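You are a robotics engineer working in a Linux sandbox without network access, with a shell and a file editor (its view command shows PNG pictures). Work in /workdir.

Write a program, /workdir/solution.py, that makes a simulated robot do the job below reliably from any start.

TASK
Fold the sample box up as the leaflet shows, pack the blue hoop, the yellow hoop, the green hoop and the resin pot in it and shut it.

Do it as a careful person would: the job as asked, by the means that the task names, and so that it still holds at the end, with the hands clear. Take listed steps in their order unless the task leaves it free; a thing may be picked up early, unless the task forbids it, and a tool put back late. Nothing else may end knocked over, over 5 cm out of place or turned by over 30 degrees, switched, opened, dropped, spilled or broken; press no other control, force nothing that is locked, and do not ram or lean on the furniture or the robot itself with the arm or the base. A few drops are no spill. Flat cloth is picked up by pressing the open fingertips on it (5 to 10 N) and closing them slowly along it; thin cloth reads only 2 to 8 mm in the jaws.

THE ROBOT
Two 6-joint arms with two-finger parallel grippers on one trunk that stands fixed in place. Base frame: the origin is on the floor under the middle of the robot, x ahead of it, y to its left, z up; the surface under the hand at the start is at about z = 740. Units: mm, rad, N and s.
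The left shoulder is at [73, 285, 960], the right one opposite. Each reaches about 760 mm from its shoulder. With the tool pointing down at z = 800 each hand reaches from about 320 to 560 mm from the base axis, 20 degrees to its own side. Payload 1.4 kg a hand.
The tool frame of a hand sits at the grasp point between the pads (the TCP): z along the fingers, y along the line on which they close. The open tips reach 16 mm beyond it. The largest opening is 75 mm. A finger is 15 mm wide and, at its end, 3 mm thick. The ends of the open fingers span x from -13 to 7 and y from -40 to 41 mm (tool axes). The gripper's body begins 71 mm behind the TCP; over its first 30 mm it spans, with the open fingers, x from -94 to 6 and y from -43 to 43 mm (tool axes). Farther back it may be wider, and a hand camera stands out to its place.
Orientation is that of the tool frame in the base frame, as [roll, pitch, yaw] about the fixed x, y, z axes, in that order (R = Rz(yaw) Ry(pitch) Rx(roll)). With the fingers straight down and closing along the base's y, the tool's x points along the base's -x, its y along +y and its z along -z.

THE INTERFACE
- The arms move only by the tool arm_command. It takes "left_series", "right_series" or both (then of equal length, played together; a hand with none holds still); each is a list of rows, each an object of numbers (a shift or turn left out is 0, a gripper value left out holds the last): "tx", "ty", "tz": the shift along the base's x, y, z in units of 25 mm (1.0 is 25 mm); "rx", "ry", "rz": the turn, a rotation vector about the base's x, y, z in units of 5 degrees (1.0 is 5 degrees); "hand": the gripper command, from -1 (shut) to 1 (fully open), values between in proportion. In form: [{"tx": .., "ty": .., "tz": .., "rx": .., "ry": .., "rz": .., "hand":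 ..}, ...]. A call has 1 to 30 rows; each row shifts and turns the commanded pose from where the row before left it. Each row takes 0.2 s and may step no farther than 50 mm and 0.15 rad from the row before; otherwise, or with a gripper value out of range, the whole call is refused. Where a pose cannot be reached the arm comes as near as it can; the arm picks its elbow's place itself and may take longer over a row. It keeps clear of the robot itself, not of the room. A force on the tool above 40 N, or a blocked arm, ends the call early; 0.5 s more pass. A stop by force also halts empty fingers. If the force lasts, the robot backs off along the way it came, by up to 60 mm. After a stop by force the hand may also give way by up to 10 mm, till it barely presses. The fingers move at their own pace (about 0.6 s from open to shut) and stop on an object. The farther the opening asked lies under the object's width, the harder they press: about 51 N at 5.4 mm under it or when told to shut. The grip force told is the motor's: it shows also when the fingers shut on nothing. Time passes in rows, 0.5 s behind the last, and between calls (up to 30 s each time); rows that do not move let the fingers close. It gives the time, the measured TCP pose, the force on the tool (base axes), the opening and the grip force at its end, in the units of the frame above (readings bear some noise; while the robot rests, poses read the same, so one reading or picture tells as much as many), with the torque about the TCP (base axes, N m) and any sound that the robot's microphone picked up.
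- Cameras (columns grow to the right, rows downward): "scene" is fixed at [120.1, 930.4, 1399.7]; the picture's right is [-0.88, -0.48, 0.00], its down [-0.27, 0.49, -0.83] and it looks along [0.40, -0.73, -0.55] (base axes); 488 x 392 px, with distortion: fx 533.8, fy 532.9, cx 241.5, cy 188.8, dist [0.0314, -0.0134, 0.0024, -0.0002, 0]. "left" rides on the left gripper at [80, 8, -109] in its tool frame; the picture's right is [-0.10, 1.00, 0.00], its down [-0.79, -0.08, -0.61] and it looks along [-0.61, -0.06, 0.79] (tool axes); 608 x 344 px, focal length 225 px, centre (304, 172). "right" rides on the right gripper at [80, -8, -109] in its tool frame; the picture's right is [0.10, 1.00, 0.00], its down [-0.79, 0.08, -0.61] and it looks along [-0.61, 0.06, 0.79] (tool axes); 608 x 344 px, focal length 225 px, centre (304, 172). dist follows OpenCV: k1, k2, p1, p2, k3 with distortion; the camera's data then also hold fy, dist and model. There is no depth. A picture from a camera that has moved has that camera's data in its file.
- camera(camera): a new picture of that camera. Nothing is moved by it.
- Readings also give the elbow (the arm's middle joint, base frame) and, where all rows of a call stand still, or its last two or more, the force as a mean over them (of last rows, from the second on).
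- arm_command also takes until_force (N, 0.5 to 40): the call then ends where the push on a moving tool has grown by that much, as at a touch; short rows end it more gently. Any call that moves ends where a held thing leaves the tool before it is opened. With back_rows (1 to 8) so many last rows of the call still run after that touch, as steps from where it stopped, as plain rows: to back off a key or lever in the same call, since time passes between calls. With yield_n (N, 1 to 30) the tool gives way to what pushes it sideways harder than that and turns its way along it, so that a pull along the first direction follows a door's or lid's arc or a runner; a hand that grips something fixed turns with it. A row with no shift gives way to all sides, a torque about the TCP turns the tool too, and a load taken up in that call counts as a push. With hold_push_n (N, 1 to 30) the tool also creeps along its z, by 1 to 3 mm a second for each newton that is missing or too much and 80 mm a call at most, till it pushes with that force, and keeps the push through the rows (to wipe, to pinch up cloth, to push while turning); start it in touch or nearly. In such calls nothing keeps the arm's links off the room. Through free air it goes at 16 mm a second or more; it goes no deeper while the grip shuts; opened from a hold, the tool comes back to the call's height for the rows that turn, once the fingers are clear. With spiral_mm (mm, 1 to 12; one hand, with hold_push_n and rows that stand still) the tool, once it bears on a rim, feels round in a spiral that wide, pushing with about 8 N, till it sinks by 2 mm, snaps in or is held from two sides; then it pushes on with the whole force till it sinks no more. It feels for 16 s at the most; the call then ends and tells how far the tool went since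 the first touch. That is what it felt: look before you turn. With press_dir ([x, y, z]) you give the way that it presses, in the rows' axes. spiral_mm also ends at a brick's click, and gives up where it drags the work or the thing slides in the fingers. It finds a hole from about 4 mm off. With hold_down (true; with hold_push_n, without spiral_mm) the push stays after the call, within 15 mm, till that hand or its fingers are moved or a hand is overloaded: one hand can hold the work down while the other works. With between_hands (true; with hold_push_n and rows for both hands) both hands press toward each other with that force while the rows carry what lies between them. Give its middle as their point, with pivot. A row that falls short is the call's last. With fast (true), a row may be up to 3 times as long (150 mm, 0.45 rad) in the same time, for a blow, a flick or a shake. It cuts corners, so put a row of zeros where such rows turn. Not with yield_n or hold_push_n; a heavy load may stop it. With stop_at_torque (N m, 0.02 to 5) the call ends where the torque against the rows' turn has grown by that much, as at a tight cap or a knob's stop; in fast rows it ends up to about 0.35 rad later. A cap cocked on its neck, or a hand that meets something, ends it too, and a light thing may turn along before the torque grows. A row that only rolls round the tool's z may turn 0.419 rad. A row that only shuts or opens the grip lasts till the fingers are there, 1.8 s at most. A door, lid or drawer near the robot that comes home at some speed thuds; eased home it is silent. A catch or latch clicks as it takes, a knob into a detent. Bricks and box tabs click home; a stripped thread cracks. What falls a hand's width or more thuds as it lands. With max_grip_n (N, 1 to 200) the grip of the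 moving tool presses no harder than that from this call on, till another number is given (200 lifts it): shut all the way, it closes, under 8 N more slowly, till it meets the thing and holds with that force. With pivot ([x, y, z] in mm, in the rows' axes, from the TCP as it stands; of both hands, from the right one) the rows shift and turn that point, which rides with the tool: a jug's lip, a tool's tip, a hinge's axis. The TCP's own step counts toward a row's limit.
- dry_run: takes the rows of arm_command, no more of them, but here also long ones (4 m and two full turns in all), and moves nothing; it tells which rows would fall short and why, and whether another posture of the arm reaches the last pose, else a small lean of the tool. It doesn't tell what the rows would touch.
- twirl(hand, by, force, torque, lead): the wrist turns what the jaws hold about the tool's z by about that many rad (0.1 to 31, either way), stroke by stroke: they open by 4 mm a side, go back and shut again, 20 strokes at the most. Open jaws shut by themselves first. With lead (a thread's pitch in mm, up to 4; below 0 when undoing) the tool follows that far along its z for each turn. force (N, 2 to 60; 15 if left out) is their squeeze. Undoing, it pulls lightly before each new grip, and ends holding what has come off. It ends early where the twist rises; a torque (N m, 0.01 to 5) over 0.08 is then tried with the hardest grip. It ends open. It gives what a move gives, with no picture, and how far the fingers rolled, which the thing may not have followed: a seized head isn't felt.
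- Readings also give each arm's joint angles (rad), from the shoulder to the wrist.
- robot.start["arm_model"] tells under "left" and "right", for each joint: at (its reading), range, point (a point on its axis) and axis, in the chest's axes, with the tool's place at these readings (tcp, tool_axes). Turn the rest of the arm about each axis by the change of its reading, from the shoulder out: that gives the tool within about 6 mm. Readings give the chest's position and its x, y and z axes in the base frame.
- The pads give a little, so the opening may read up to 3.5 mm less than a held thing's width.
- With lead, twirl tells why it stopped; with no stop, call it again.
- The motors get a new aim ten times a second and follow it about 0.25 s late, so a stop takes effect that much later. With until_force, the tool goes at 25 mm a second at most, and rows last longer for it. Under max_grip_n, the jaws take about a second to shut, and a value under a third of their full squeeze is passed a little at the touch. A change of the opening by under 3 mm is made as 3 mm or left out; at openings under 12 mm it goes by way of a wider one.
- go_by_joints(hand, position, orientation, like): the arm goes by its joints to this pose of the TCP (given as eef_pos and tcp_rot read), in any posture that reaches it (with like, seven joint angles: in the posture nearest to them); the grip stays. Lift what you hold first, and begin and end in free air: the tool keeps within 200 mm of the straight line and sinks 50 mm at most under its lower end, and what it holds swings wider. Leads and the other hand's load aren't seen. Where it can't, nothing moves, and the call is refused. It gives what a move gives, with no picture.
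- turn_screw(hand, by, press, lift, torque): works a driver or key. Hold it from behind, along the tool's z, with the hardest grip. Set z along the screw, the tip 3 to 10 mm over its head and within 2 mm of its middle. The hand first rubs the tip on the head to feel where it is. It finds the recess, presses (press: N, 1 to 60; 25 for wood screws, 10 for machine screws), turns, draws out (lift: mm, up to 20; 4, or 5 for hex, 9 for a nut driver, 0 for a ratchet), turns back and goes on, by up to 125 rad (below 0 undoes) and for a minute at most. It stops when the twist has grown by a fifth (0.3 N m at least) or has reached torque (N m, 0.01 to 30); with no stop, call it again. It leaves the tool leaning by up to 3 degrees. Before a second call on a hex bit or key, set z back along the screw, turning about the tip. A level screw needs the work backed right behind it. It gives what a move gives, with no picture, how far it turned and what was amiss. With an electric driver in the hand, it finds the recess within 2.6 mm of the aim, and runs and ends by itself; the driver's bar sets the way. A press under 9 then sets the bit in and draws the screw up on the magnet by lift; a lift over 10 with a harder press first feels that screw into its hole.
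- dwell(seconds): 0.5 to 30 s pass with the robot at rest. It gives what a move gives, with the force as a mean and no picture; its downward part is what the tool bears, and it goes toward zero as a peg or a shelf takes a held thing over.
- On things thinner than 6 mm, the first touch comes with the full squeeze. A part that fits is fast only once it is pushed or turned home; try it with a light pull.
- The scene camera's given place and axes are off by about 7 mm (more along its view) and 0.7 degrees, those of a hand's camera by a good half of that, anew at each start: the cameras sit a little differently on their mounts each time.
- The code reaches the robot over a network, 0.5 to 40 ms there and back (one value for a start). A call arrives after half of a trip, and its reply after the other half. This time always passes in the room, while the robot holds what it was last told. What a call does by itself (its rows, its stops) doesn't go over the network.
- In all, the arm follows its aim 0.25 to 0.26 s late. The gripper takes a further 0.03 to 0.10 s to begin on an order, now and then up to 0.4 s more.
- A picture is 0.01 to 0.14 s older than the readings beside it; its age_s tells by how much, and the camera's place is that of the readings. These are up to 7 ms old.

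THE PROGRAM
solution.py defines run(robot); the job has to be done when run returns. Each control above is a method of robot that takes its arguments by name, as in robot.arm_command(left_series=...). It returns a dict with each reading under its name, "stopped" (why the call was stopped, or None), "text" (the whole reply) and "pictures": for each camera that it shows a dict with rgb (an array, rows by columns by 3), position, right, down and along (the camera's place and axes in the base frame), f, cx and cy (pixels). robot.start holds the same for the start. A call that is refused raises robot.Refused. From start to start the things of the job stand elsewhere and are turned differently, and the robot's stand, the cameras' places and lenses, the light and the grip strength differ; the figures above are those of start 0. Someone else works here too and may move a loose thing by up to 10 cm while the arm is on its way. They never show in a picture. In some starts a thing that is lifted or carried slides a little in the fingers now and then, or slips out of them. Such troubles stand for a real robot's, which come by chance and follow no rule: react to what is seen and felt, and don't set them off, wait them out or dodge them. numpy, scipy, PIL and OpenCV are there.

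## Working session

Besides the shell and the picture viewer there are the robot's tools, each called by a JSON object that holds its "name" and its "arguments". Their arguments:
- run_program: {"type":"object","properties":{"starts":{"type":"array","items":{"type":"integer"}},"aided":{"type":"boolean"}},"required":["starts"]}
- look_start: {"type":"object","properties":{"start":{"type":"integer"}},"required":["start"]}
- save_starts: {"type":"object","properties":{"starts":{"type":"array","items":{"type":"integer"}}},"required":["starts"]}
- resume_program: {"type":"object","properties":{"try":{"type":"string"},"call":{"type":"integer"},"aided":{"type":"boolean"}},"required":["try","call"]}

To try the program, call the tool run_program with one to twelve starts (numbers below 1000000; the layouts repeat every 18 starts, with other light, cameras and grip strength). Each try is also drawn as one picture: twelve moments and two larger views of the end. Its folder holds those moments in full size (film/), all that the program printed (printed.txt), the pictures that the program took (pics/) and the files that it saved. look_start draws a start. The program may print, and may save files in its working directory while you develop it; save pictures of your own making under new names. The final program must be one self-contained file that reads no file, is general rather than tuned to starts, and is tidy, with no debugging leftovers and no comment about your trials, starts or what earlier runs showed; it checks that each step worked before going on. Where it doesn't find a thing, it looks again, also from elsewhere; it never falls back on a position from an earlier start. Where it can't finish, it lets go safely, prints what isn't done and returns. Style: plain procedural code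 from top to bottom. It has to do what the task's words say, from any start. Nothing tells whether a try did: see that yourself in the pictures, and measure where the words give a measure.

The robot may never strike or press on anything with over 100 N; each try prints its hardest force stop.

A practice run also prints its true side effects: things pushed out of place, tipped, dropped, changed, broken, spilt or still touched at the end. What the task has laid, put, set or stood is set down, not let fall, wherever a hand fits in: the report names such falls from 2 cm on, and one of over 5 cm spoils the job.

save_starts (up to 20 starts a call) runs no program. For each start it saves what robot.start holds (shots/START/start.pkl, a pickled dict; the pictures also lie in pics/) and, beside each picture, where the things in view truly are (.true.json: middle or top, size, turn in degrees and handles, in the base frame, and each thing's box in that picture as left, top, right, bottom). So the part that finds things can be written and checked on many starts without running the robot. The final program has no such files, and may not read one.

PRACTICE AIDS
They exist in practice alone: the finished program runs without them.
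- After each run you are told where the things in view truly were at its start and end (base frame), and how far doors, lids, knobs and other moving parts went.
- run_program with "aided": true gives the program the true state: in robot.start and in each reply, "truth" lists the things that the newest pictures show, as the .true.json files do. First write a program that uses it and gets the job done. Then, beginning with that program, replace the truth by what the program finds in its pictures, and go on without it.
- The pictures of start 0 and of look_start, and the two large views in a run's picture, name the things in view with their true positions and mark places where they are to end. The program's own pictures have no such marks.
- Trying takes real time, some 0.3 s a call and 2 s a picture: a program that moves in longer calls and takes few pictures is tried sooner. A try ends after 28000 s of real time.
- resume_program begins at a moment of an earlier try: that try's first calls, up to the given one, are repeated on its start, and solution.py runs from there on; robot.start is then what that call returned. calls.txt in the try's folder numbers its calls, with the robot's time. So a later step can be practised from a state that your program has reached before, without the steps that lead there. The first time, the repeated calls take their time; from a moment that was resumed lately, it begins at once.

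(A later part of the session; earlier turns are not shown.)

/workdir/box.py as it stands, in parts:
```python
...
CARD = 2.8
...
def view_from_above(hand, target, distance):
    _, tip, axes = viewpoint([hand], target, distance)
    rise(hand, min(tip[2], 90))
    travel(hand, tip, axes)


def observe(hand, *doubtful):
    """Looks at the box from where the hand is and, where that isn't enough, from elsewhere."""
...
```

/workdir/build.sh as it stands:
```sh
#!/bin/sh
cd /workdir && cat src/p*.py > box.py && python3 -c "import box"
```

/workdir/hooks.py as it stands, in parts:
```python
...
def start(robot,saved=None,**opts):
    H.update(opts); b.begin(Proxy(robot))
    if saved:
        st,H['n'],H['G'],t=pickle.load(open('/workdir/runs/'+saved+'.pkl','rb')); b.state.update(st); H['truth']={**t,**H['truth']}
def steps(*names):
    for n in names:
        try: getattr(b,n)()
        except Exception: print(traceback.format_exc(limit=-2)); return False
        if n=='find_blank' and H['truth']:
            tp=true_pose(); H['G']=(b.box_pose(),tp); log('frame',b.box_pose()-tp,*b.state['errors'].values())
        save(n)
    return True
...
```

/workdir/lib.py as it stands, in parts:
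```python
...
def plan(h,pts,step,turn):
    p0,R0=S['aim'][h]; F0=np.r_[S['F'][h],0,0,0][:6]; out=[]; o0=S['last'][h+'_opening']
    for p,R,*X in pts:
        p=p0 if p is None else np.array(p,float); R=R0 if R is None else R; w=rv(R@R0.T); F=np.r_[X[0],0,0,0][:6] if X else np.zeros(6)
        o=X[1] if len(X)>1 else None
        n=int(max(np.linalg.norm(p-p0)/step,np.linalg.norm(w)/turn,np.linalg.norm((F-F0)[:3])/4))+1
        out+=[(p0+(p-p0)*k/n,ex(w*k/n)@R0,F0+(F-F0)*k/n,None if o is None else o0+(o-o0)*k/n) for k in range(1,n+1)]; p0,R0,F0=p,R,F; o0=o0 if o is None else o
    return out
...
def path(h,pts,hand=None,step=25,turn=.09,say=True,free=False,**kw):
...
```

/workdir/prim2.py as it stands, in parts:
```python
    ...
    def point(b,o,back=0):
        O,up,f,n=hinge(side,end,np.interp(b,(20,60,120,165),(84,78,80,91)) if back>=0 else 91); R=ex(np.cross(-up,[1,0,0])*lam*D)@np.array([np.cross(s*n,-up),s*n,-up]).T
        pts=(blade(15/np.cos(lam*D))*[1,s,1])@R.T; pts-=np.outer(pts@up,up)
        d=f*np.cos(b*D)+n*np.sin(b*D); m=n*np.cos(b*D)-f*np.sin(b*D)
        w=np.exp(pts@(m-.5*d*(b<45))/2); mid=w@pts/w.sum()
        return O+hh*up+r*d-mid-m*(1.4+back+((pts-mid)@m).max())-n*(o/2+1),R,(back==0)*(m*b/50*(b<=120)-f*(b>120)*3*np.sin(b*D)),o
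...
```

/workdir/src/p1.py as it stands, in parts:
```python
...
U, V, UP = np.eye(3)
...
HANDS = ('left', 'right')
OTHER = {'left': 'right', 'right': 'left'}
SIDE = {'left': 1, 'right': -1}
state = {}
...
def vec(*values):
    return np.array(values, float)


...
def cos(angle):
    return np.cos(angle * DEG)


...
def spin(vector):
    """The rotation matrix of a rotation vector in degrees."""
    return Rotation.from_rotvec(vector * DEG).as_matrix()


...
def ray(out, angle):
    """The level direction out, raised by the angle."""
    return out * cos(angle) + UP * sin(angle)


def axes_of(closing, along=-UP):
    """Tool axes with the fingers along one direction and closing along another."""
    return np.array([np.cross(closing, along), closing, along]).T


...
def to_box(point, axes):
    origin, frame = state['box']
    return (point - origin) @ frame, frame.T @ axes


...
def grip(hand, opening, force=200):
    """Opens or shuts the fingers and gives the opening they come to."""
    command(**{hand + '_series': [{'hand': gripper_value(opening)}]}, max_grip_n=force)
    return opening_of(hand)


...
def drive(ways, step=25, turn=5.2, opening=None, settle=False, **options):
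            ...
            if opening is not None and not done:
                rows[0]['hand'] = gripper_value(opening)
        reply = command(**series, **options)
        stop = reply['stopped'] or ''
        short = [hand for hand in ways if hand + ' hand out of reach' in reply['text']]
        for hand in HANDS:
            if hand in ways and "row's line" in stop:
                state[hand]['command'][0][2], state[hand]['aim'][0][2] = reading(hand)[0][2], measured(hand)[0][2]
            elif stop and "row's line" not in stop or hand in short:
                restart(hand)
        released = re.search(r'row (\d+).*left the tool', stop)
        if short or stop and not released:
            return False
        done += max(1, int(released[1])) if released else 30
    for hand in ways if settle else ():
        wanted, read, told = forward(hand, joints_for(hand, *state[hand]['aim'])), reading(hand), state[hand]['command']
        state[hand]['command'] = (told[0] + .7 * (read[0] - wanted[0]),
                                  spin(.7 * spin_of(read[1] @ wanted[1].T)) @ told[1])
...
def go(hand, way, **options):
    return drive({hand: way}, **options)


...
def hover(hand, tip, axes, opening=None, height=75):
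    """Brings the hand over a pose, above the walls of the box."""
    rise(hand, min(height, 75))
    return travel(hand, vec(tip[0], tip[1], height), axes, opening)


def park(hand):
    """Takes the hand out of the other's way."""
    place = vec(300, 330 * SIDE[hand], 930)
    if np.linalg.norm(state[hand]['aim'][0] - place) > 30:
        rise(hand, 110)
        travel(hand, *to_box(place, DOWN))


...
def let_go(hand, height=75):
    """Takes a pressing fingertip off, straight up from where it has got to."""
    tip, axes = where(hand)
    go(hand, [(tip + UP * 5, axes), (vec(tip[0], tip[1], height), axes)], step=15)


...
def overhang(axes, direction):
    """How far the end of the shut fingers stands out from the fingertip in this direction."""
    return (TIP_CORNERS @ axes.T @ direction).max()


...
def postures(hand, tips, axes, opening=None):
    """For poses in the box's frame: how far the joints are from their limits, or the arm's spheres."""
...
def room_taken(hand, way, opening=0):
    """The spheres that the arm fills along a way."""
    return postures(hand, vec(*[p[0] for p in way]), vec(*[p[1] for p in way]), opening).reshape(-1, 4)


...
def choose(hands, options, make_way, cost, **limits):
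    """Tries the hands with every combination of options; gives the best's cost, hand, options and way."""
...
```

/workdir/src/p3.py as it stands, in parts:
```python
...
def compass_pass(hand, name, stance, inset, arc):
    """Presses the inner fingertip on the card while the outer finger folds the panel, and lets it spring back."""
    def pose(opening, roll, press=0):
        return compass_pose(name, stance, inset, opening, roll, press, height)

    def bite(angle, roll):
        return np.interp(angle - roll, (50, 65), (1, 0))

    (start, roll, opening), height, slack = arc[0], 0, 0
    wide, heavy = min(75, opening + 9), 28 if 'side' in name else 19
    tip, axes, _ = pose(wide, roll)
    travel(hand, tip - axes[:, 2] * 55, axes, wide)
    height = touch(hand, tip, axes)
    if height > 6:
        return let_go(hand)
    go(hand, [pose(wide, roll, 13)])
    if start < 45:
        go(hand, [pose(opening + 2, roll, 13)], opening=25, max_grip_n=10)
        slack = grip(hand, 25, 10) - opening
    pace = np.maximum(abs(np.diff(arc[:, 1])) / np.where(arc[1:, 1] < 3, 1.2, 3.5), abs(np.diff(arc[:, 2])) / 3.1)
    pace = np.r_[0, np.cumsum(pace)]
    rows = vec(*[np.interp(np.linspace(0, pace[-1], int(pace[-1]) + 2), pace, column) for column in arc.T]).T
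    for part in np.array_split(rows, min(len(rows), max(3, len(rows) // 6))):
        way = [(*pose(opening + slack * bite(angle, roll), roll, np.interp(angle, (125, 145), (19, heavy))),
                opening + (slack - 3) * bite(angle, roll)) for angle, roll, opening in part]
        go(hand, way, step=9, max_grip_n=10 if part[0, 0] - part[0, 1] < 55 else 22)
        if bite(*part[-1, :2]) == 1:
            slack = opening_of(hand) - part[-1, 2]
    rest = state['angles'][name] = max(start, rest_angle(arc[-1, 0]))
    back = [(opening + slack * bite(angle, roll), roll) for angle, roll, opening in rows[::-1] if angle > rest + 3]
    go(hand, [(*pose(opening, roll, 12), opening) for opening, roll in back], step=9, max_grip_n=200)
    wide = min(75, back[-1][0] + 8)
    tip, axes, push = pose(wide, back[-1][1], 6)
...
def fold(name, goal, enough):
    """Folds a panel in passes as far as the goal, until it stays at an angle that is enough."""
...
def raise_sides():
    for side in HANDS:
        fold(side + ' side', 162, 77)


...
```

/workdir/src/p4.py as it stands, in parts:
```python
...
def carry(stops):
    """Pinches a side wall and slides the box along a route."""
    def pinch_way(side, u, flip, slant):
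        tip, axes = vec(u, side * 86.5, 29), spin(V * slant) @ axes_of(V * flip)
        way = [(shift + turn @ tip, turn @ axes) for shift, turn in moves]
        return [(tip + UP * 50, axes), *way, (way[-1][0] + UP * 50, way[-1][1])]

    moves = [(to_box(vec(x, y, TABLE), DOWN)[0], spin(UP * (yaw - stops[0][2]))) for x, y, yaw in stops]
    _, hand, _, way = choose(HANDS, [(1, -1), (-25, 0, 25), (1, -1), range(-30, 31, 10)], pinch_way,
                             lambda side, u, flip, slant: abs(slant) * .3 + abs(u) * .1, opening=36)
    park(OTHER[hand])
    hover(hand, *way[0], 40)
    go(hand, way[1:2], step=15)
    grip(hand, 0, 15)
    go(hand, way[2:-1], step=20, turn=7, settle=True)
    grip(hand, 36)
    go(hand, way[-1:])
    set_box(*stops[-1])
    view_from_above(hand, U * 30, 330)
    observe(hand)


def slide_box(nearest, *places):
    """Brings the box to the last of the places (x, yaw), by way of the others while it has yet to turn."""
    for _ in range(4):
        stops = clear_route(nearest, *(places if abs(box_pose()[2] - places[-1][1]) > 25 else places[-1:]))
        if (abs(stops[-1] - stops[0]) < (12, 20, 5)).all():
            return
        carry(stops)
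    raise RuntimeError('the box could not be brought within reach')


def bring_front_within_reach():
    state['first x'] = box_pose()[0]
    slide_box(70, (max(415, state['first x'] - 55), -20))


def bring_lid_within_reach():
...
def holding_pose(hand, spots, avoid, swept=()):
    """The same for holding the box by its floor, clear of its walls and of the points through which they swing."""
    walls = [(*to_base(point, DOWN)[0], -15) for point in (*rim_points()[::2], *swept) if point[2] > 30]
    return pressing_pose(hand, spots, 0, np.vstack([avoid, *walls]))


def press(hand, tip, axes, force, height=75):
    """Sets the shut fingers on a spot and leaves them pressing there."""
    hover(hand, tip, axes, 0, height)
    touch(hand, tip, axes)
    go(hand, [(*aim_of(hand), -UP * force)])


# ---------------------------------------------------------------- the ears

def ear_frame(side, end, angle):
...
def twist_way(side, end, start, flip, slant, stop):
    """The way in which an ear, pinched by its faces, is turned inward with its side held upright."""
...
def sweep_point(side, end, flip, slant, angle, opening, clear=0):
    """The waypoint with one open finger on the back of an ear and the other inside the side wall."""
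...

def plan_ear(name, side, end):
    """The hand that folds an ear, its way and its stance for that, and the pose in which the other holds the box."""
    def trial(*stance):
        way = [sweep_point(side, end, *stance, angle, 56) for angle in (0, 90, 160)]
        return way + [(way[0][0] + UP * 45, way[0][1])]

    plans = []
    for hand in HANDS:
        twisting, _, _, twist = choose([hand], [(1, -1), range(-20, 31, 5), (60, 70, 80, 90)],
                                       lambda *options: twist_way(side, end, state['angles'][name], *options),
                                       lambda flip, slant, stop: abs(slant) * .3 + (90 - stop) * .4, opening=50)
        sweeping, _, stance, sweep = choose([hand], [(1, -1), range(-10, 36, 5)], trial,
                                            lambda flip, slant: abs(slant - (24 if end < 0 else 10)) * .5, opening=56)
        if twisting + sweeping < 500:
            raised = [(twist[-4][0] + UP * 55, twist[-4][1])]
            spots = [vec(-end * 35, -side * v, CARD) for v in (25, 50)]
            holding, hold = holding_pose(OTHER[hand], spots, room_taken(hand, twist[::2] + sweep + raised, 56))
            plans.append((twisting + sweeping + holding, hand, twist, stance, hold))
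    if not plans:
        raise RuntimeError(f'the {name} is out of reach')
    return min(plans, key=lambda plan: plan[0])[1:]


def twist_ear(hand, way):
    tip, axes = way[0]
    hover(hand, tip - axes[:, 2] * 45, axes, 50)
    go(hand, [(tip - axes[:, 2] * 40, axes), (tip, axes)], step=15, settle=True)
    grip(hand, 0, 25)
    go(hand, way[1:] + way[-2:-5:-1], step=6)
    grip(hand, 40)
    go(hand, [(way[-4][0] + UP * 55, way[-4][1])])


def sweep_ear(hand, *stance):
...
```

```bash
cd /workdir; cut -c1-200 runs/041*/printed.txt | sed -E 's/ (l|r)be=[0-9]+//g' | head -40; cut -c1-200 runs/044*/printed.txt | sed -E 's/ (l|r)be=[0-9]+//g' | head -30; sed -n 209,233p prim2.py
```

```text
lift l cost 0 m 0.42 gap 45 z [  2. -15.] cam 89
lifted 64.8 46.2 roll -44.0 None | iw=1 lfe=85 ls=80 rfe=93 rs=92 wt=9 378 70 741 -17 0
262 l aim [-133.6   -3.9   16.6] err [ 4.4  3.2 -8.2] F [-1.1  0.8 19.4] o 45.6 0.1  | iw=1 lfe=85 ls=80 rfe=87 rs=91 wt=9 378 70 742 -17 0
263 l aim [-138.5   -3.9   18.1] err [-1.6  3.3 -6. ] F [-1.8  1.2 24.1] o 72.8 0.0  | iw=1 lfe=85 ls=80 rfe=87 rs=91 wt=9 378 70 742 -17 0
| iw=1 lfe=85 ls=80 rfe=87 rs=91 wt=9 379 73 742 -17 0
SAVED lifted call 265
wall (1, 0) r cost 0 m 0.35 gap 58 z [24.  0.] cam 90
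hold [40.  25.   2.8] l cost 20 m 0.76 gap 22 z [ -3. -15.] cam 121
274 r aim [-135.2    0.    41.6] err [-18.6  -3.5  -7. ] F [-12.8  -1.8   5.6] o 0.0 39.5  | iw=16 lfe=85 ls=80 rfe=87 rs=91 wt=31 379 73 741 -17 0
275 r aim [-110.7    0.    71.5] err [-2.3 -3.8 -2.9] F [-3.8  0.2  0.5] o 54.8 0.1  | fw=39 iw=15 lfe=85 ls=80 rfe=87 rs=90 wt=69 379 73 741 -17 0
276 r aim [-63.6   0.   68.2] err [-1.8 -3.5 -2. ] F [-3.2  1.4  2.5] o 54.8 0.0  | fw=78 iw=14 lfe=96 ls=80 rfe=89 rs=90 wt=70 379 73 741 -17 0
277 r aim [-55.6   0.   59.5] err [-0.1 -3.3 -1.4] F [-3.2  0.9  2.6] o 55.0 0.0  | fw=88 iw=15 lfe=109 ls=83 rfe=90 rs=90 wt=71 379 73 741 -17 0
278 r aim [-53.4   0.   44.7] err [ 1.4 -3.6 -0.9] F [-1.7  0.5  6.2] o 52.0 0.0  | fw=90 iw=16 lfe=110 ls=92 rfe=90 rs=90 wt=85 379 73 741 -17 0
279 r aim [-55.    0.   35.4] err [ 5.5 -2.8  6.2] F [-0.2 -2.5 17.7] o 44.8 0.0  | fw=90 iw=19 lfe=109 ls=92 rfe=90 rs=90 wt=84 379 73 741 -17 0
280 r aim [-57.5  -0.   27.3] err [ 5.8 -2.8  9.8] F [-1.4 -2.1 19. ] o 36.8 9.2  | fw=91 iw=45 lfe=106 ls=92 rfe=93 rs=90 wt=69 379 73 741 -17 0
281 r aim [-63.2  -0.   18. ] err [ 2.8 -3.1  4.2] F [ 0.8 -0.4 10.7] o 20.2 10.7  | fw=90 iw=60 lfe=90 ls=90 rfe=90 rs=90 wt=97 379 73 741 -17 0
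SAVED straddle call 283
20.0
| fw=90 iw=60 lfe=90 ls=90 rfe=90 rs=90 wt=97 379 73 741 -17 0
285 r aim [-63.2  -0.   12. ] err [ 2.5 -1.9  8.3] F [-3.  -0.5 18.9] o 20.0 10.2  | fw=90 iw=60 lfe=90 ls=90 rfe=90 rs=90 wt=97 379 73 741 -17 0
| fw=51 iw=32 lfe=86 ls=80 rfe=87 rs=90 wt=55 379 73 741 -17 0
SAVED wall call 289
32 8.4 [-1.3, -1.9, 8.6] [-65.5  -3.8  23.5] [] | fw=91 iw=122 lfe=90 ls=88 rfe=90 rs=88 wt=57 375 74 741 -16 0
40 8.0 [2.8, 1.7, 9.9] [-65.8  -3.9  23.7] [] | fw=91 iw=122 lfe=90 ls=88 rfe=90 rs=88 wt=57 375 74 741 -16 0
50 8.0 [2.7, 1.5, 9.9] [-65.8  -3.9  23.7] [] | fw=91 iw=122 lfe=90 ls=88 rfe=90 rs=88 wt=58 375 74 741 -16 0
SAVED hard call 307
{'name': 'sample box', 'centre': [375.0, 74.0, 741.0], 'size': [173.0, 138.0, 3.0], 'yaw': -16.0, 'tilt': 0, 'foot_top_z': [740.0, 743.0]} {'name': 'sample box inner wall', 'centre': [358.0, 13.0, 769
| fw=88 iw=107 ls=88 rs=88 wt=45 375 74 741 -16 0
| fw=52 iw=71 lfe=86 ls=80 rs=88 wt=31 375 74 741 -16 0
def chain(a,t,r):
    """a point of the inner wall at t degrees, the front wall being at a, and the way its outer face is pushed"""
    ray=lambda t:A(-np.cos(t*D),0,np.sin(t*D))
    return A(-69.1,0,1.4)+47.9*ray(a)+6.8*ray(a+.25*(t-a))+r*ray(t),ray(t+90)
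def wallway(s,lam,a0=15):
    e=A(-1,0,0); frame=lambda t:ry(-t*D)@ex(A(lam*D,0,0))@np.array([np.cross(s*-e,-UP),s*-e,-UP]).T
    R=frame(24); z=R[:,2]; d=lambda t:np.interp(t,(50,76),((47.5*np.sin(a0*D)-support(R,-UP)-2)/-z[2],10))
    edge=lambda t,x=0:chain(0,t,47.5)[0]+d(t)*z+e*(support(R,-e)+.2*d(t)+1+x)
    out=[(edge(a0,10)-z*15,R,ZERO,0),(edge(a0,10),R,ZERO,0)]+[(edge(t),R,-e*3,0) for t in np.linspace(a0,76,8)]
    for a,t,tilt,o in ((8,84,24,0),(16,94,20,20),(30,110,14,42),(50,125,8,55),(70,143,3,55),(87,162,0,55),(93,175,0,55),(94,186,0,55),(94,198,0,52),(92,214,0,45),(90,230,0,35),(90,245,0,26),(90,257,0,19)):
        R=frame(tilt); P,m=chain(a,t,36)
        out.append((P-m*(1.4+(blade(0)@R.T@m).max())-s*R[:,1]*(o/2+1),R,m*2.5*(t<200),o))
    return out
def wallplan(h,avoid=()):
    opts=[(s,lam) for s in (1,-1) for lam in range(-30,31,5)]; ways=[wallway(*o)[1::3] for o in opts]
    i,X,c=best(h,A(*[[w[0] for w in x] for x in ways]),A(*[[w[1] for w in x] for x in ways]),A(*[abs(lam)*.5 for s,lam in opts]),avoid,50); print('wall',opts[i],S['pick'])
    return wallway(*opts[i]),X
def wall(h,way):
    goto(h,*way[0][:2]); look(h,False)
    go(h,way[:1],free=True); go(h,way[1:2],free=True)
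    for i,j in ((2,10),(10,14),(14,16),(16,17),(17,19),(19,20),(20,21),(21,23)): go(h,way[i:j],step=3 if i==2 else 4,say=True)
    pic('scene'); pic(h); save('straddle')
    for g in (8,15,25): print(setopen(h,0,max_grip_n=g)[h+'_opening'],end=' '); ang()
    save('squeezed')
```

```bash
cd /workdir
python - <<'E'
p=open('src/p1.py').read()
p=p.replace("""            elif stop and "row's line" not in stop or hand in short:
""","""            elif stop and (hand in ways or hand + ' hand' in stop) or hand in short:
""")
p=p.replace("(vec(tip[0], tip[1], height), axes)], step=15)","(vec(tip[0], tip[1], height), axes)], step=15, settle=True)")
open('src/p1.py','w').write(p)
p=open('src/p3.py').read()
p=p.replace("fold(side + ' side', 162, 77)","fold(side + ' side', 132, 60)").replace("""    wide, heavy = min(75, opening + 9), 28 if 'side' in name else 19
""","""    wide = min(75, opening + 9)
""").replace("""        way = [(*pose(opening + slack * bite(angle, roll), roll, np.interp(angle, (125, 145), (19, heavy))),
                opening + (slack - 3) * bite(angle, roll)) for angle, roll, opening in part]""","""        way = [(*pose(opening + slack * bite(angle, roll), roll, 19), opening + (slack - 3) * bite(angle, roll))
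               for angle, roll, opening in part]""")
open('src/p3.py','w').write(p)
p=open('src/p4.py').read()
p=p.replace("tip, axes = vec(u, side * 86.5, 29), spin","tip, axes = vec(u, side * (86.5 + splay), 29), spin")
p=p.replace("""    moves = [(to_box(""","""    splay = 20 * max(0, cos(min(state['angles'][side + ' side'] for side in HANDS)))
    moves = [(to_box(""").replace("hover(hand, *way[0], 40)","hover(hand, *way[0], 40 + splay)").replace("    grip(hand, 36)\n","    grip(hand, 36 + splay)\n")
i=p.index('def plan_ear('); j=p.index('def twist_ear(')
p=p[:i]+'''def plan_ear(hand, start, side, end):
    def trial(*stance):
        way = [sweep_point(side, end, *stance, angle, 56) for angle in (0, 90, 160)]
        return way + [(way[0][0] + UP * 45, way[0][1])]

    twisting, _, _, twist = choose([hand], [(1, -1), range(-20, 31, 5), (60, 70, 80, 90)],
                                   lambda *options: twist_way(side, end, start, *options),
                                   lambda flip, slant, stop: abs(slant) * .3 + (90 - stop) * .4, opening=50)
    sweeping, _, stance, sweep = choose([hand], [(1, -1), range(-10, 36, 5)], trial,
                                        lambda flip, slant: abs(slant - (24 if end < 0 else 10)) * .5, opening=56)
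    return twisting + sweeping, twist[::2] + sweep + [(twist[-4][0] + UP * 55, twist[-4][1])], (twist, stance)


'''+p[j:]
i=p.index("        for _ in range(4):\n            hand, twist")
p=p[:i]+'''        for _ in range(4):
            hand, (twist, stance) = hold_box(lambda hand: plan_ear(hand, state['angles'][name], sign, way),
                                             [vec(-way * 35, -sign * v, CARD) for v in (25, 50)])
            if state['angles'][name] < 20:
                twist_ear(hand, twist)
            sweep_ear(hand, sign, way, *stance)
            state['angles'][name] = 86
            release_and_look(hand, U * -way * 10, name)
            if state['angles'][name] > 72:
                break
        else:
            raise RuntimeError(f'the {name} does not stay folded')
'''
p=p.replace('''# ---------------------------------------------------------------- the ears
''','''def hold_box(plan, spots):
    """Picks the hand for a piece of work and holds the box on one of the spots with the other.

    For a hand, the plan gives the cost, poses that it passes, and details, which are returned with the hand.
    """
    choices = []
    for hand in HANDS:
        cost, poses, details = plan(hand)
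        if cost < 500:
            more, hold = holding_pose(OTHER[hand], spots, room_taken(hand, poses, 56))
            choices.append((cost + more, hand, details, hold))
    if not choices:
        raise RuntimeError('the box is out of reach')
    _, hand, details, hold = min(choices, key=lambda choice: choice[0])
    park(hand)
    press(OTHER[hand], *hold, 20)
    return hand, details


def release_and_look(hand, target, *doubtful):
    let_go(OTHER[hand])
    park(OTHER[hand])
    view_from_above(hand, target, 310)
    observe(hand, *doubtful)


# ---------------------------------------------------------------- the sides

def overbend_way(side, start, goal, flip, slant):
    """The way in which the shut fingers push a side wall over and down, inward."""
    way, out = [], V * side
    for angle in (start - 15, *np.linspace(start, goal, 14)):
        roll, inward = np.interp(angle, (70, 135), (-32, 0)), ray(out, angle + 90)
        axes = axes_of(flip * ray(out, roll), ray(out, roll - 90)) @ spin(-V * slant)
        tip = out * 86.5 + UP * CARD / 2 + 40 * ray(out, angle) - inward * (CARD / 2 + overhang(axes, inward))
        way.append((tip, axes, inward * np.interp(angle, (start, 135, 150), (0, 4, 18))))
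    return [(way[0][0] - way[0][1][:, 2] * 45, way[0][1])] + way


def plan_overbend(hand, *aim):
    cost, _, _, way = choose([hand], [(1, -1), range(-15, 36, 5)], lambda *stance: overbend_way(*aim, *stance),
                             lambda flip, slant: abs(slant - 10) * .4)
    return cost, way[::3], way


def set_sides_upright():
    """Bends each side so far over that it springs back to upright."""
    for side, sign in SIDE.items():
        name, ears = side + ' side', [f'{side} {end} ear' for end in ('front', 'back')]
        for goal in (160, 165, 170):
            hand, way = hold_box(lambda hand: plan_overbend(hand, sign, state['angles'][name], goal),
                                 [vec(u, -sign * v, CARD) for u in (-25, 25) for v in (25, 50)])
            hover(hand, *way[0], 0)
            go(hand, way[:2], step=15, settle=True)
            for part in (way[2:11], way[11:14], way[14:]):
                go(hand, part, step=5)
            go(hand, [point[:2] for point in way[-2::-1]], step=9)
            state['angles'].update({name: 88}, **dict.fromkeys(ears, -35))
            release_and_look(hand, V * sign * 20, name, *ears)
            if state['angles'][name] > 84:
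                break
        else:
            raise RuntimeError(f'the {name} does not stay upright')


# ---------------------------------------------------------------- the ears
''')
open('src/p4.py','w').write(p)
E
./build.sh; cat > solution.py <<'E'
import sys; sys.path.insert(0,'/workdir')
from hooks import *
def run(robot):
    start(robot,cheat=True)
    steps('find_blank','find_board','raise_sides','bring_front_within_reach','set_sides_upright','fold_ears','lift_inner_wall','roll_front_wall','lock_front_wall')
E
```

```text
(no output)
```

{"name": "run_program", "arguments": {"starts": [1,3,16], "aided": true}}

```text
start 1: the program ran to its end; ended at 437 s after 219 calls; force stops 0; side effects: none; picture: runs/073_start1/film.png
truly, at the start (base frame, mm): sample box middle [420.0, 187.0, 741.0], turned -96.0 degrees; blue hoop middle [488.0, -95.0, 758.0], turned -114.0 degrees; sample box inside top [422.0, 187.0, 743.0], turned -96.0 degrees; yellow hoop middle [455.0, -168.0, 758.0], turned -114.0 degrees; green hoop middle [564.0, -130.0, 758.0], turned -114.0 degrees; resin pot middle [531.0, -202.0, 759.0], turned -114.0 degrees; sample box wall top middle [300.0, 200.0, 741.0], turned to -0.0 degrees (shut 90.0, open 0.0); sample box right front ear middle [314.0, 87.0, 741.0], turned to -0.0 degrees (shut 90.0, open 0.0); sample box front wall middle [327.0, 197.0, 741.0], turned to -0.0 degrees (shut 90.0, open 0.0); sample box inner wall middle [273.0, 203.0, 741.0], turned to -0.0 degrees (shut 90.0, open 0.0); sample box right side middle [408.0, 77.0, 741.0], turned to 0.0 degrees (shut 90.0, open 0.0); sample box left front ear middle [337.0, 307.0, 741.0], turned to -0.0 degrees (shut 90.0, open 0.0); sample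 box left side middle [431.0, 297.0, 741.0], turned to 0.0 degrees (shut 90.0, open 0.0); sample box right back ear middle [500.0, 68.0, 741.0], turned to 0.0 degrees (shut 90.0, open 0.0); sample box back wall middle [513.0, 178.0, 741.0], turned to -0.0 degrees (shut 90.0, open 0.0); sample box left back ear middle [524.0, 288.0, 741.0], turned to 0.0 degrees (shut 90.0, open 0.0)
truly, at the end (base frame, mm): sample box middle [411.0, 133.0, 742.0], turned -109.0 degrees; blue hoop middle [488.0, -95.0, 758.0], turned -114.0 degrees; sample box inside top [412.0, 133.0, 743.0], turned -109.0 degrees; yellow hoop middle [455.0, -168.0, 758.0], turned -114.0 degrees; sample box right side middle [378.0, 37.0, 760.0], turned to 50.3 degrees (shut 90.0, open 0.0); sample box right back ear middle [465.0, 7.0, 760.0], turned to 0.0 degrees (shut 90.0, open 0.0); sample box back wall middle [499.0, 103.0, 742.0], turned to 0.0 degrees (shut 90.0, open 0.0); sample box left side middle [439.0, 217.0, 766.0], turned to 86.4 degrees (shut 90.0, open 0.0); sample box left front ear middle [361.0, 263.0, 764.0], turned to -38.5 degrees (shut 90.0, open 0.0); sample box right front ear middle [288.0, 68.0, 760.0], turned to 0.1 degrees (shut 90.0, open 0.0); sample box front wall middle [322.0, 164.0, 742.0], turned to 0.0 degrees (shut 90.0, open 0.0); sample box left back ear middle [527.0, 205.0, 764.0], turned to -38.5 degrees (shut 90.0, open 0.0); sample box wall top middle [297.0, 173.0, 742.0], turned to -0.0 degrees (shut 90.0, open 0.0); sample box lid middle [582.0, 75.0, 742.0], turned to -0.0 degrees (shut 90.0, open 0.0); sample box right lid wing middle [553.0, -21.0, 742.0], turned to 0.0 degrees (shut 90.0, open 0.0); sample box inner wall middle [271.0, 181.0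, 742.0], turned to 0.0 degrees (shut 90.0, open 0.0)
truly, parts that move: sample box wall top turns from 90 (shut) to 0 (open) degrees: -0 at the start, -0 to -0 on the way, -0 at the end; sample box right front ear turns from 90 (shut) to 0 (open) degrees: -0 at the start, -0 to 0.1 on the way, 0.1 at the end; sample box front wall turns from 90 (shut) to 0 (open) degrees: -0 at the start, -0 to 0.1 on the way, 0 at the end; sample box inner wall turns from 90 (shut) to 0 (open) degrees: -0 at the start, -0 to -0 on the way, 0 at the end; sample box right side turns from 90 (shut) to 0 (open) degrees: 0 at the start, 0 to 125.9 on the way, 50.3 at the end; sample box left front ear turns from 90 (shut) to 0 (open) degrees: -0 at the start, -78.9 to -0 on the way, -38.5 at the end; sample box left side turns from 90 (shut) to 0 (open) degrees: 0 at the start, 0 to 161.4 on the way, 86.4 at the end; sample box right back ear turns from 90 (shut) to 0 (open) degrees: 0 at the start, 0 to 0 on the way, 0 at the end
! 27 59s travel:294<find_blank:714 right hand out of reach, approached as far as the arm can: row 8 (row 8: the arm would meet the other arm; short by 7.0 mm and 0.035 rad) 
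! 33 69s travel:294<find_blank:714 right hand out of reach, approached as far as the arm can: row 7 (row 7: the arm would meet the other arm; short by 11.0 mm and 0.052 rad) 
SAVED find_blank call 42 02:22 83s [433.1 184.3  -6.6] 
SAVED find_board call 46 02:23 88s [433.1 184.3  -6.6] 
SAVED raise_sides call 144 02:27 237s [433.  203.1  -8.3] ls=67 rs=65
SAVED bring_front_within_reach call 152 02:27 252s [421.7 127.4 -19.3] ls=67 rs=64
185 LOOK r observe:781<release_and_look:1052 True 231 1.00 [418.7 130.2 -19.1] err [-3.9 -1.2  0.4] rs=52/50 rfe=1/0 rbe=-35/0
202 LOOK r observe:781<release_and_look:1052 True 229 1.00 [418.8 130.3 -19. ] err [-4.9 -1.1  0.5] rs=52/50 rfe=1/0 rbe=-35/0
219 LOOK r observe:781<release_and_look:1052 True 230 1.00 [418.2 129.7 -19.1] err [-5.4 -0.7  0.4] rs=52/50 rfe=1/0 rbe=-35/0
Traceback (most recent call last):
  File "/workdir/hooks.py", line 69, in steps
    try: getattr(b,n)()
         ~~~~~~~~~~~~^^
  File "/workdir/box.py", line 1091, in set_sides_upright
    raise RuntimeError(f'the {name} does not stay upright')
RuntimeError: the right side does not stay upright

start 3: the program ran to its end; ended at 584 s after 337 calls; force stops 1, the hardest at 45 N; side effects: none; picture: runs/073_start3/film.png
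truly, at the start (base frame, mm): sample box middle [456.0, 174.0, 741.0], turned -77.0 degrees; blue hoop middle [422.0, -115.0, 758.0], turned -64.0 degrees; sample box inside top [458.0, 174.0, 743.0], turned -77.0 degrees; yellow hoop middle [457.0, -187.0, 758.0], turned -64.0 degrees; green hoop middle [498.0, -78.0, 758.0], turned -64.0 degrees; resin pot middle [533.0, -150.0, 759.0], turned -64.0 degrees; sample box inner wall middle [312.0, 141.0, 741.0], turned to -0.0 degrees (shut 90.0, open 0.0); sample box wall top middle [339.0, 147.0, 741.0], turned to -0.0 degrees (shut 90.0, open 0.0); sample board middle [477.0, -133.0, 744.0], turned -64.0 degrees; sample box front wall middle [365.0, 153.0, 741.0], turned to -0.0 degrees (shut 90.0, open 0.0); sample box left front ear middle [339.0, 260.0, 741.0], turned to -0.0 degrees (shut 90.0, open 0.0); sample box right front ear middle [388.0, 45.0, 741.0], turned to -0.0 degrees (shut 90.0, open 0.0); sample box left side middle [432.0, 282.0, 741.0], turned to 0.0 degrees (shut 90.0, open 0.0); sample box right side middle [481.0, 66.0, 741.0], turned to 0.0 degrees (shut 90.0, open 0.0); sample box back wall middle [547.0, 195.0, 741.0], turned to -0.0 degrees (shut 90.0, open 0.0); sample box left back ear middle [522.0, 302.0, 741.0], turned to 0.0 degrees (shut 90.0, open 0.0)
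truly, at the end (base frame, mm): sample box middle [406.0, 180.0, 742.0], turned -109.0 degrees; blue hoop middle [422.0, -115.0, 758.0], turned -64.0 degrees; sample box inside top [407.0, 179.0, 743.0], turned -109.0 degrees; green hoop middle [498.0, -78.0, 758.0], turned -64.0 degrees; resin pot middle [533.0, -150.0, 759.0], turned -64.0 degrees; sample box right back ear middle [448.0, 98.0, 769.0], turned to 88.8 degrees (shut 90.0, open 0.0); sample box right side middle [376.0, 95.0, 765.0], turned to 81.8 degrees (shut 90.0, open 0.0); sample box back wall middle [494.0, 149.0, 742.0], turned to 0.0 degrees (shut 90.0, open 0.0); sample box left back ear middle [490.0, 216.0, 768.0], turned to 86.3 degrees (shut 90.0, open 0.0); sample box right lid wing middle [547.0, 25.0, 742.0], turned to 0.0 degrees (shut 90.0, open 0.0); sample box left side middle [435.0, 263.0, 766.0], turned to 85.3 degrees (shut 90.0, open 0.0); sample box right front ear middle [286.0, 107.0, 763.0], turned to -37.7 degrees (shut 90.0, open 0.0); sample box left front ear middle [357.0, 261.0, 768.0], turned to 76.0 degrees (shut 90.0, open 0.0); sample box lid middle [577.0, 120.0, 742.0], turned to -0.0 degrees (shut 90.0, open 0.0); sample box front wall middle [318.0, 211.0, 742.0], turned to 0.0 degrees (shut 90.0, open 0.0); sample board middle [477.0, -133.0, 744.0], turned -64.0 degrees
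truly, parts that move: sample box inner wall turns from 90 (shut) to 0 (open) degrees: -0 at the start, -0 to -0 on the way, -0 at the end; sample box wall top turns from 90 (shut) to 0 (open) degrees: -0 at the start, -0 to -0 on the way, -0 at the end; sample box front wall turns from 90 (shut) to 0 (open) degrees: -0 at the start, -0 to 0.1 on the way, 0 at the end; sample box left front ear turns from 90 (shut) to 0 (open) degrees: -0 at the start, -71.4 to 169.4 on the way, 76 at the end; sample box right front ear turns from 90 (shut) to 0 (open) degrees: -0 at the start, -77.2 to -0 on the way, -37.7 at the end; sample box left side turns from 90 (shut) to 0 (open) degrees: 0 at the start, 0 to 160.2 on the way, 85.3 at the end; sample box right side turns from 90 (shut) to 0 (open) degrees: 0 at the start, 0 to 161.1 on the way, 81.8 at the end; sample box back wall turns from 90 (shut) to 0 (open) degrees: -0 at the start, -0.1 to 0.1 on the way, 0 at the end
ut of reach, approached as far as the arm can: row 1 (row 1: the arm would meet the other arm; short by 9.0 mm and 0.105 rad) 
! 325 575s twist_ear:1146<fold_ears:1169 left hand out of reach, approached as far as the arm can: row 1 (row 1: the arm would meet the other arm; short by 4.0 mm and 0.035 rad) 
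! 327 577s twist_ear:1148<fold_ears:1169 left hand out of reach, approached as far as the arm can: row 1 (row 1: the arm would meet the other arm; short by 22.0 mm and 0.052 rad) 
! 328 578s travel:294<hover:306 left hand out of reach, approached as far as the arm can: row 1 (row 1: the arm would meet the other arm; short by 21.0 mm and 0.07 rad) 
! 329 578s sweep_ear:1154<fold_ears:1170 left hand out of reach, approached as far as the arm can: row 1 (row 1: the arm would meet the other arm; short by 10.0 mm and 0.052 rad) 
! 330 579s sweep_ear:1155<fold_ears:1170 left hand out of reach, approached as far as the arm can: row 1 (row 1: the arm would meet the other arm; short by 3.0 mm and 0.035 rad) 
! 331 580s sweep_ear:1156<fold_ears:1170 left hand out of reach, approached as far as the arm can: row 2 (row 2: the arm would meet the other arm; short by 4.0 mm and 0.017 rad) 
! 332 581s sweep_ear:1158<fold_ears:1170 left hand out of reach, approached as far as the arm can: row 1 (row 1: the arm would meet the other arm; short by 4.0 mm and 0.035 rad) 
! 333 582s sweep_ear:1159<fold_ears:1170 left hand out of reach, approached as far as the arm can: row 1 (row 1: the arm would meet the other arm; short by 12.0 mm and 0.052 rad) 
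! 334 582s let_go:327<release_and_look:1049 right hand out of reach, approached as far as the arm can: row 1 (row 1: the arm would meet the other arm; short by 7.0 mm and 0.0 rad) 
! 335 583s travel:294<park:314 right hand out of reach, approached as far as the arm can: row 1 (row 1: the arm would meet the other arm; short by 41.0 mm and 0.087 rad) 
! 336 584s travel:294<view_from_above:776 left hand out of reach, approached as far as the arm can: row 1 (row 1: the arm would meet the other arm; short by 19.0 mm and 0.122 rad) 
337 LOOK l observe:781<release_and_look:1052 True 140 1.00 [419.1 182.7 -19.1] err [-0.7  1.5 -0. ] ls=81/85 rfe=86/-38
Traceback (most recent call last):
  File "/workdir/hooks.py", line 69, in steps
    try: getattr(b,n)()
         ~~~~~~~~~~~~^^
  File "/workdir/box.py", line 1176, in fold_ears
    raise RuntimeError(f'the {name} does not stay folded')
RuntimeError: the right front ear does not stay folded

start 16: the program ran to its end; ended at 753 s after 379 calls; force stops 0; side effects: sample box right side is still touched; sample box right front ear is still touched; sample box left front ear is still touched; picture: runs/073_start16/film.png
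truly, at the start (base frame, mm): sample box middle [495.0, 138.0, 741.0], turned -81.0 degrees; blue hoop middle [473.0, -126.0, 758.0], turned -116.0 degrees; sample box inside top [497.0, 138.0, 743.0], turned -81.0 degrees; yellow hoop middle [438.0, -198.0, 758.0], turned -116.0 degrees; green hoop middle [548.0, -163.0, 758.0], turned -116.0 degrees; resin pot middle [513.0, -235.0, 759.0], turned -116.0 degrees; sample box inner wall middle [349.0, 114.0, 741.0], turned to 0.0 degrees (shut 90.0, open 0.0); sample box wall top middle [376.0, 118.0, 741.0], turned to -0.0 degrees (shut 90.0, open 0.0); sample box front wall middle [403.0, 123.0, 741.0], turned to -0.0 degrees (shut 90.0, open 0.0); sample box right front ear middle [419.0, 13.0, 741.0], turned to -0.0 degrees (shut 90.0, open 0.0); sample box left front ear middle [384.0, 232.0, 741.0], turned to -0.0 degrees (shut 90.0, open 0.0); sample box right side middle [513.0, 28.0, 741.0], turned to 0.0 degrees (shut 90.0, open 0.0); sample box left side middle [478.0, 247.0, 741.0], turned to 0.0 degrees (shut 90.0, open 0.0); sample box back wall middle [587.0, 152.0, 741.0], turned to -0.0 degrees (shut 90.0, open 0.0); sample box right back ear middle [604.0, 43.0, 741.0], turned to 0.0 degrees (shut 90.0, open 0.0); sample box left back ear middle [569.0, 261.0, 741.0], turned to 0.0 degrees (shut 90.0, open 0.0)
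truly, at the end (base frame, mm): sample box middle [432.0, 66.0, 752.0], turned -108.0 degrees; blue hoop middle [473.0, -126.0, 758.0], turned -116.0 degrees; sample box inside top [433.0, 66.0, 754.0], turned -108.0 degrees; yellow hoop middle [438.0, -198.0, 758.0], turned -116.0 degrees; green hoop middle [548.0, -163.0, 758.0], turned -116.0 degrees; resin pot middle [513.0, -235.0, 759.0], turned -116.0 degrees; sample box left front ear middle [388.0, 141.0, 779.0], turned to 95.4 degrees (shut 90.0, open 0.0); sample box right front ear middle [326.0, -15.0, 769.0], turned to 73.4 degrees (shut 90.0, open 0.0); sample box right side middle [398.0, -39.0, 746.0], turned to 3.7 degrees (shut 90.0, open 0.0); sample box left side middle [457.0, 149.0, 782.0], turned to 84.9 degrees (shut 90.0, open 0.0); sample box front wall middle [343.0, 95.0, 748.0], turned to 3.7 degrees (shut 90.0, open 0.0); sample box wall top middle [317.0, 103.0, 749.0], turned to 16.5 degrees (shut 90.0, open 0.0); sample box inner wall middle [302.0, 107.0, 770.0], turned to 41.6 degrees (shut 90.0, open 0.0); sample box right back ear middle [459.0, -59.0, 777.0], turned to 88.3 degrees (shut 90.0, open 0.0); sample box left back ear middle [518.0, 102.0, 787.0], turned to 75.3 degrees (shut 90.0, open 0.0); sample box back wall middle [520.0, 37.0, 758.0], turned to -0.8 degrees (shut 90.0, open 0.0)
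truly, parts that move: sample box inner wall turns from 90 (shut) to 0 (open) degrees: 0 at the start, 0 to 83.4 on the way, 41.6 at the end; sample box wall top turns from 90 (shut) to 0 (open) degrees: -0 at the start, -0 to 37.6 on the way, 16.5 at the end; sample box front wall turns from 90 (shut) to 0 (open) degrees: -0 at the start, -0.5 to 7.6 on the way, 3.7 at the end; sample box right front ear turns from 90 (shut) to 0 (open) degrees: -0 at the start, -59.5 to 169.4 on the way, 73.4 at the end; sample box left front ear turns from 90 (shut) to 0 (open) degrees: -0 at the start, -75.7 to 168.9 on the way, 95.4 at the end; sample box right side turns from 90 (shut) to 0 (open) degrees: 0 at the start, 0 to 156.4 on the way, 3.7 at the end; sample box left side turns from 90 (shut) to 0 (open) degrees: 0 at the start, 0 to 160.8 on the way, 84.9 at the end; sample box back wall turns from 90 (shut) to 0 (open) degrees: -0 at the start, -0.8 to 1 on the way, -0.8 at the end
:27 245s [485.  161.1   6.2] ls=64 rs=65
SAVED bring_front_within_reach call 164 02:27 260s [434.1  78.8 -20.1] ls=65 rs=64
197 LOOK r observe:781<release_and_look:1052 True 232 1.00 [431.4  82.  -20.1] err [-3.2  1.7 -0. ] rs=85/85 rfe=-36/-36 rbe=-35/-36
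SAVED set_sides_upright call 197 02:29 346s [431.4  82.  -20.1] lbe=-37 lfe=-37 ls=85 rbe=-36 rfe=-36 rs=85
264 LOOK r observe:781<release_and_look:1052 True 209 1.00 [432.9  83.7 -19.1] err [-1.7  3.4 -0. ] lfe=85/89 rbe=87/88
! 276 558s travel:294<hover:306 left hand out of reach, approached as far as the arm can: row 3 (row 3: the arm would meet the other arm; short by 3.0 mm and 0.035 rad) 
! 277 559s sweep_ear:1154<fold_ears:1170 left hand out of reach, approached as far as the arm can: row 1 (row 1: the arm would meet the other arm; short by 7.0 mm and 0.105 rad) 
! 278 560s sweep_ear:1155<fold_ears:1170 left hand out of reach, approached as far as the arm can: row 1 (row 1: the arm would meet the other arm; short by 4.0 mm and 0.035 rad) 
! 279 562s sweep_ear:1156<fold_ears:1170 left hand out of reach, approached as far as the arm can: row 9 (row 9: the arm would meet the other arm; short by 4.0 mm and 0.035 rad) 
286 LOOK l observe:781<release_and_look:1052 True 238 0.99 [428.8  77.8 -21. ] err [1.2 2.5 0. ] lfe=84/89 rfe=86/32
SAVED fold_ears call 301 02:37 620s [425.1  77.9 -20.8] lbe=75 lfe=89 ls=68 rbe=88 rfe=86 rs=86
303 LOOK r observe:781<fold:912 True 162 0.97 [427.1  79.4 -20.5] err [-0.5  4.1  0.5] iw=-1/0
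316 LOOK r observe:781<fold:912 True 160 1.00 [426.6  75.8 -21.3] err [-0.9  0.5 -0.3] wt=0/7 iw=13/5
342 LOOK r observe:781<fold:912 True 157 0.98 [426.9  76.1 -20.8] err [-2.7  1.8 -0.7] wt=4/11 iw=33/24
355 LOOK r observe:781<fold:912 True 154 0.99 [435.8  72.3 -19.9] err [-0.8  4.   0.1] iw=45/42
SAVED lift_inner_wall call 355 02:39 700s [435.8  72.3 -19.9] fw=1 iw=42 lbe=75 lfe=89 ls=86 rbe=88 rfe=86 rs=86 wt=17
! 356 715s travel:294<hover:306 left hand out of reach, approached as far as the arm can: row 9 (row 9: the arm would meet the other arm; short by 5.0 mm and 0.052 rad) 
SAVED roll_front_wall call 370 02:40 742s [435.8  72.3 -19.9] iw=42 lbe=75 lfe=90 ls=86 rbe=88 rfe=86 rs=85 wt=16
! 371 743s travel:294<hover:306 right hand out of reach, approached as far as the arm can: row 1 (row 1: the arm would meet the other arm; short by 2.0 mm and 0.087 rad) 
SAVED lock_front_wall call 379 02:41 753s [435.8  72.3 -19.9] bw=-1 fw=4 iw=42 lbe=75 lfe=95 ls=85 rbe=88 rfe=73 rs=4 wt=16
```

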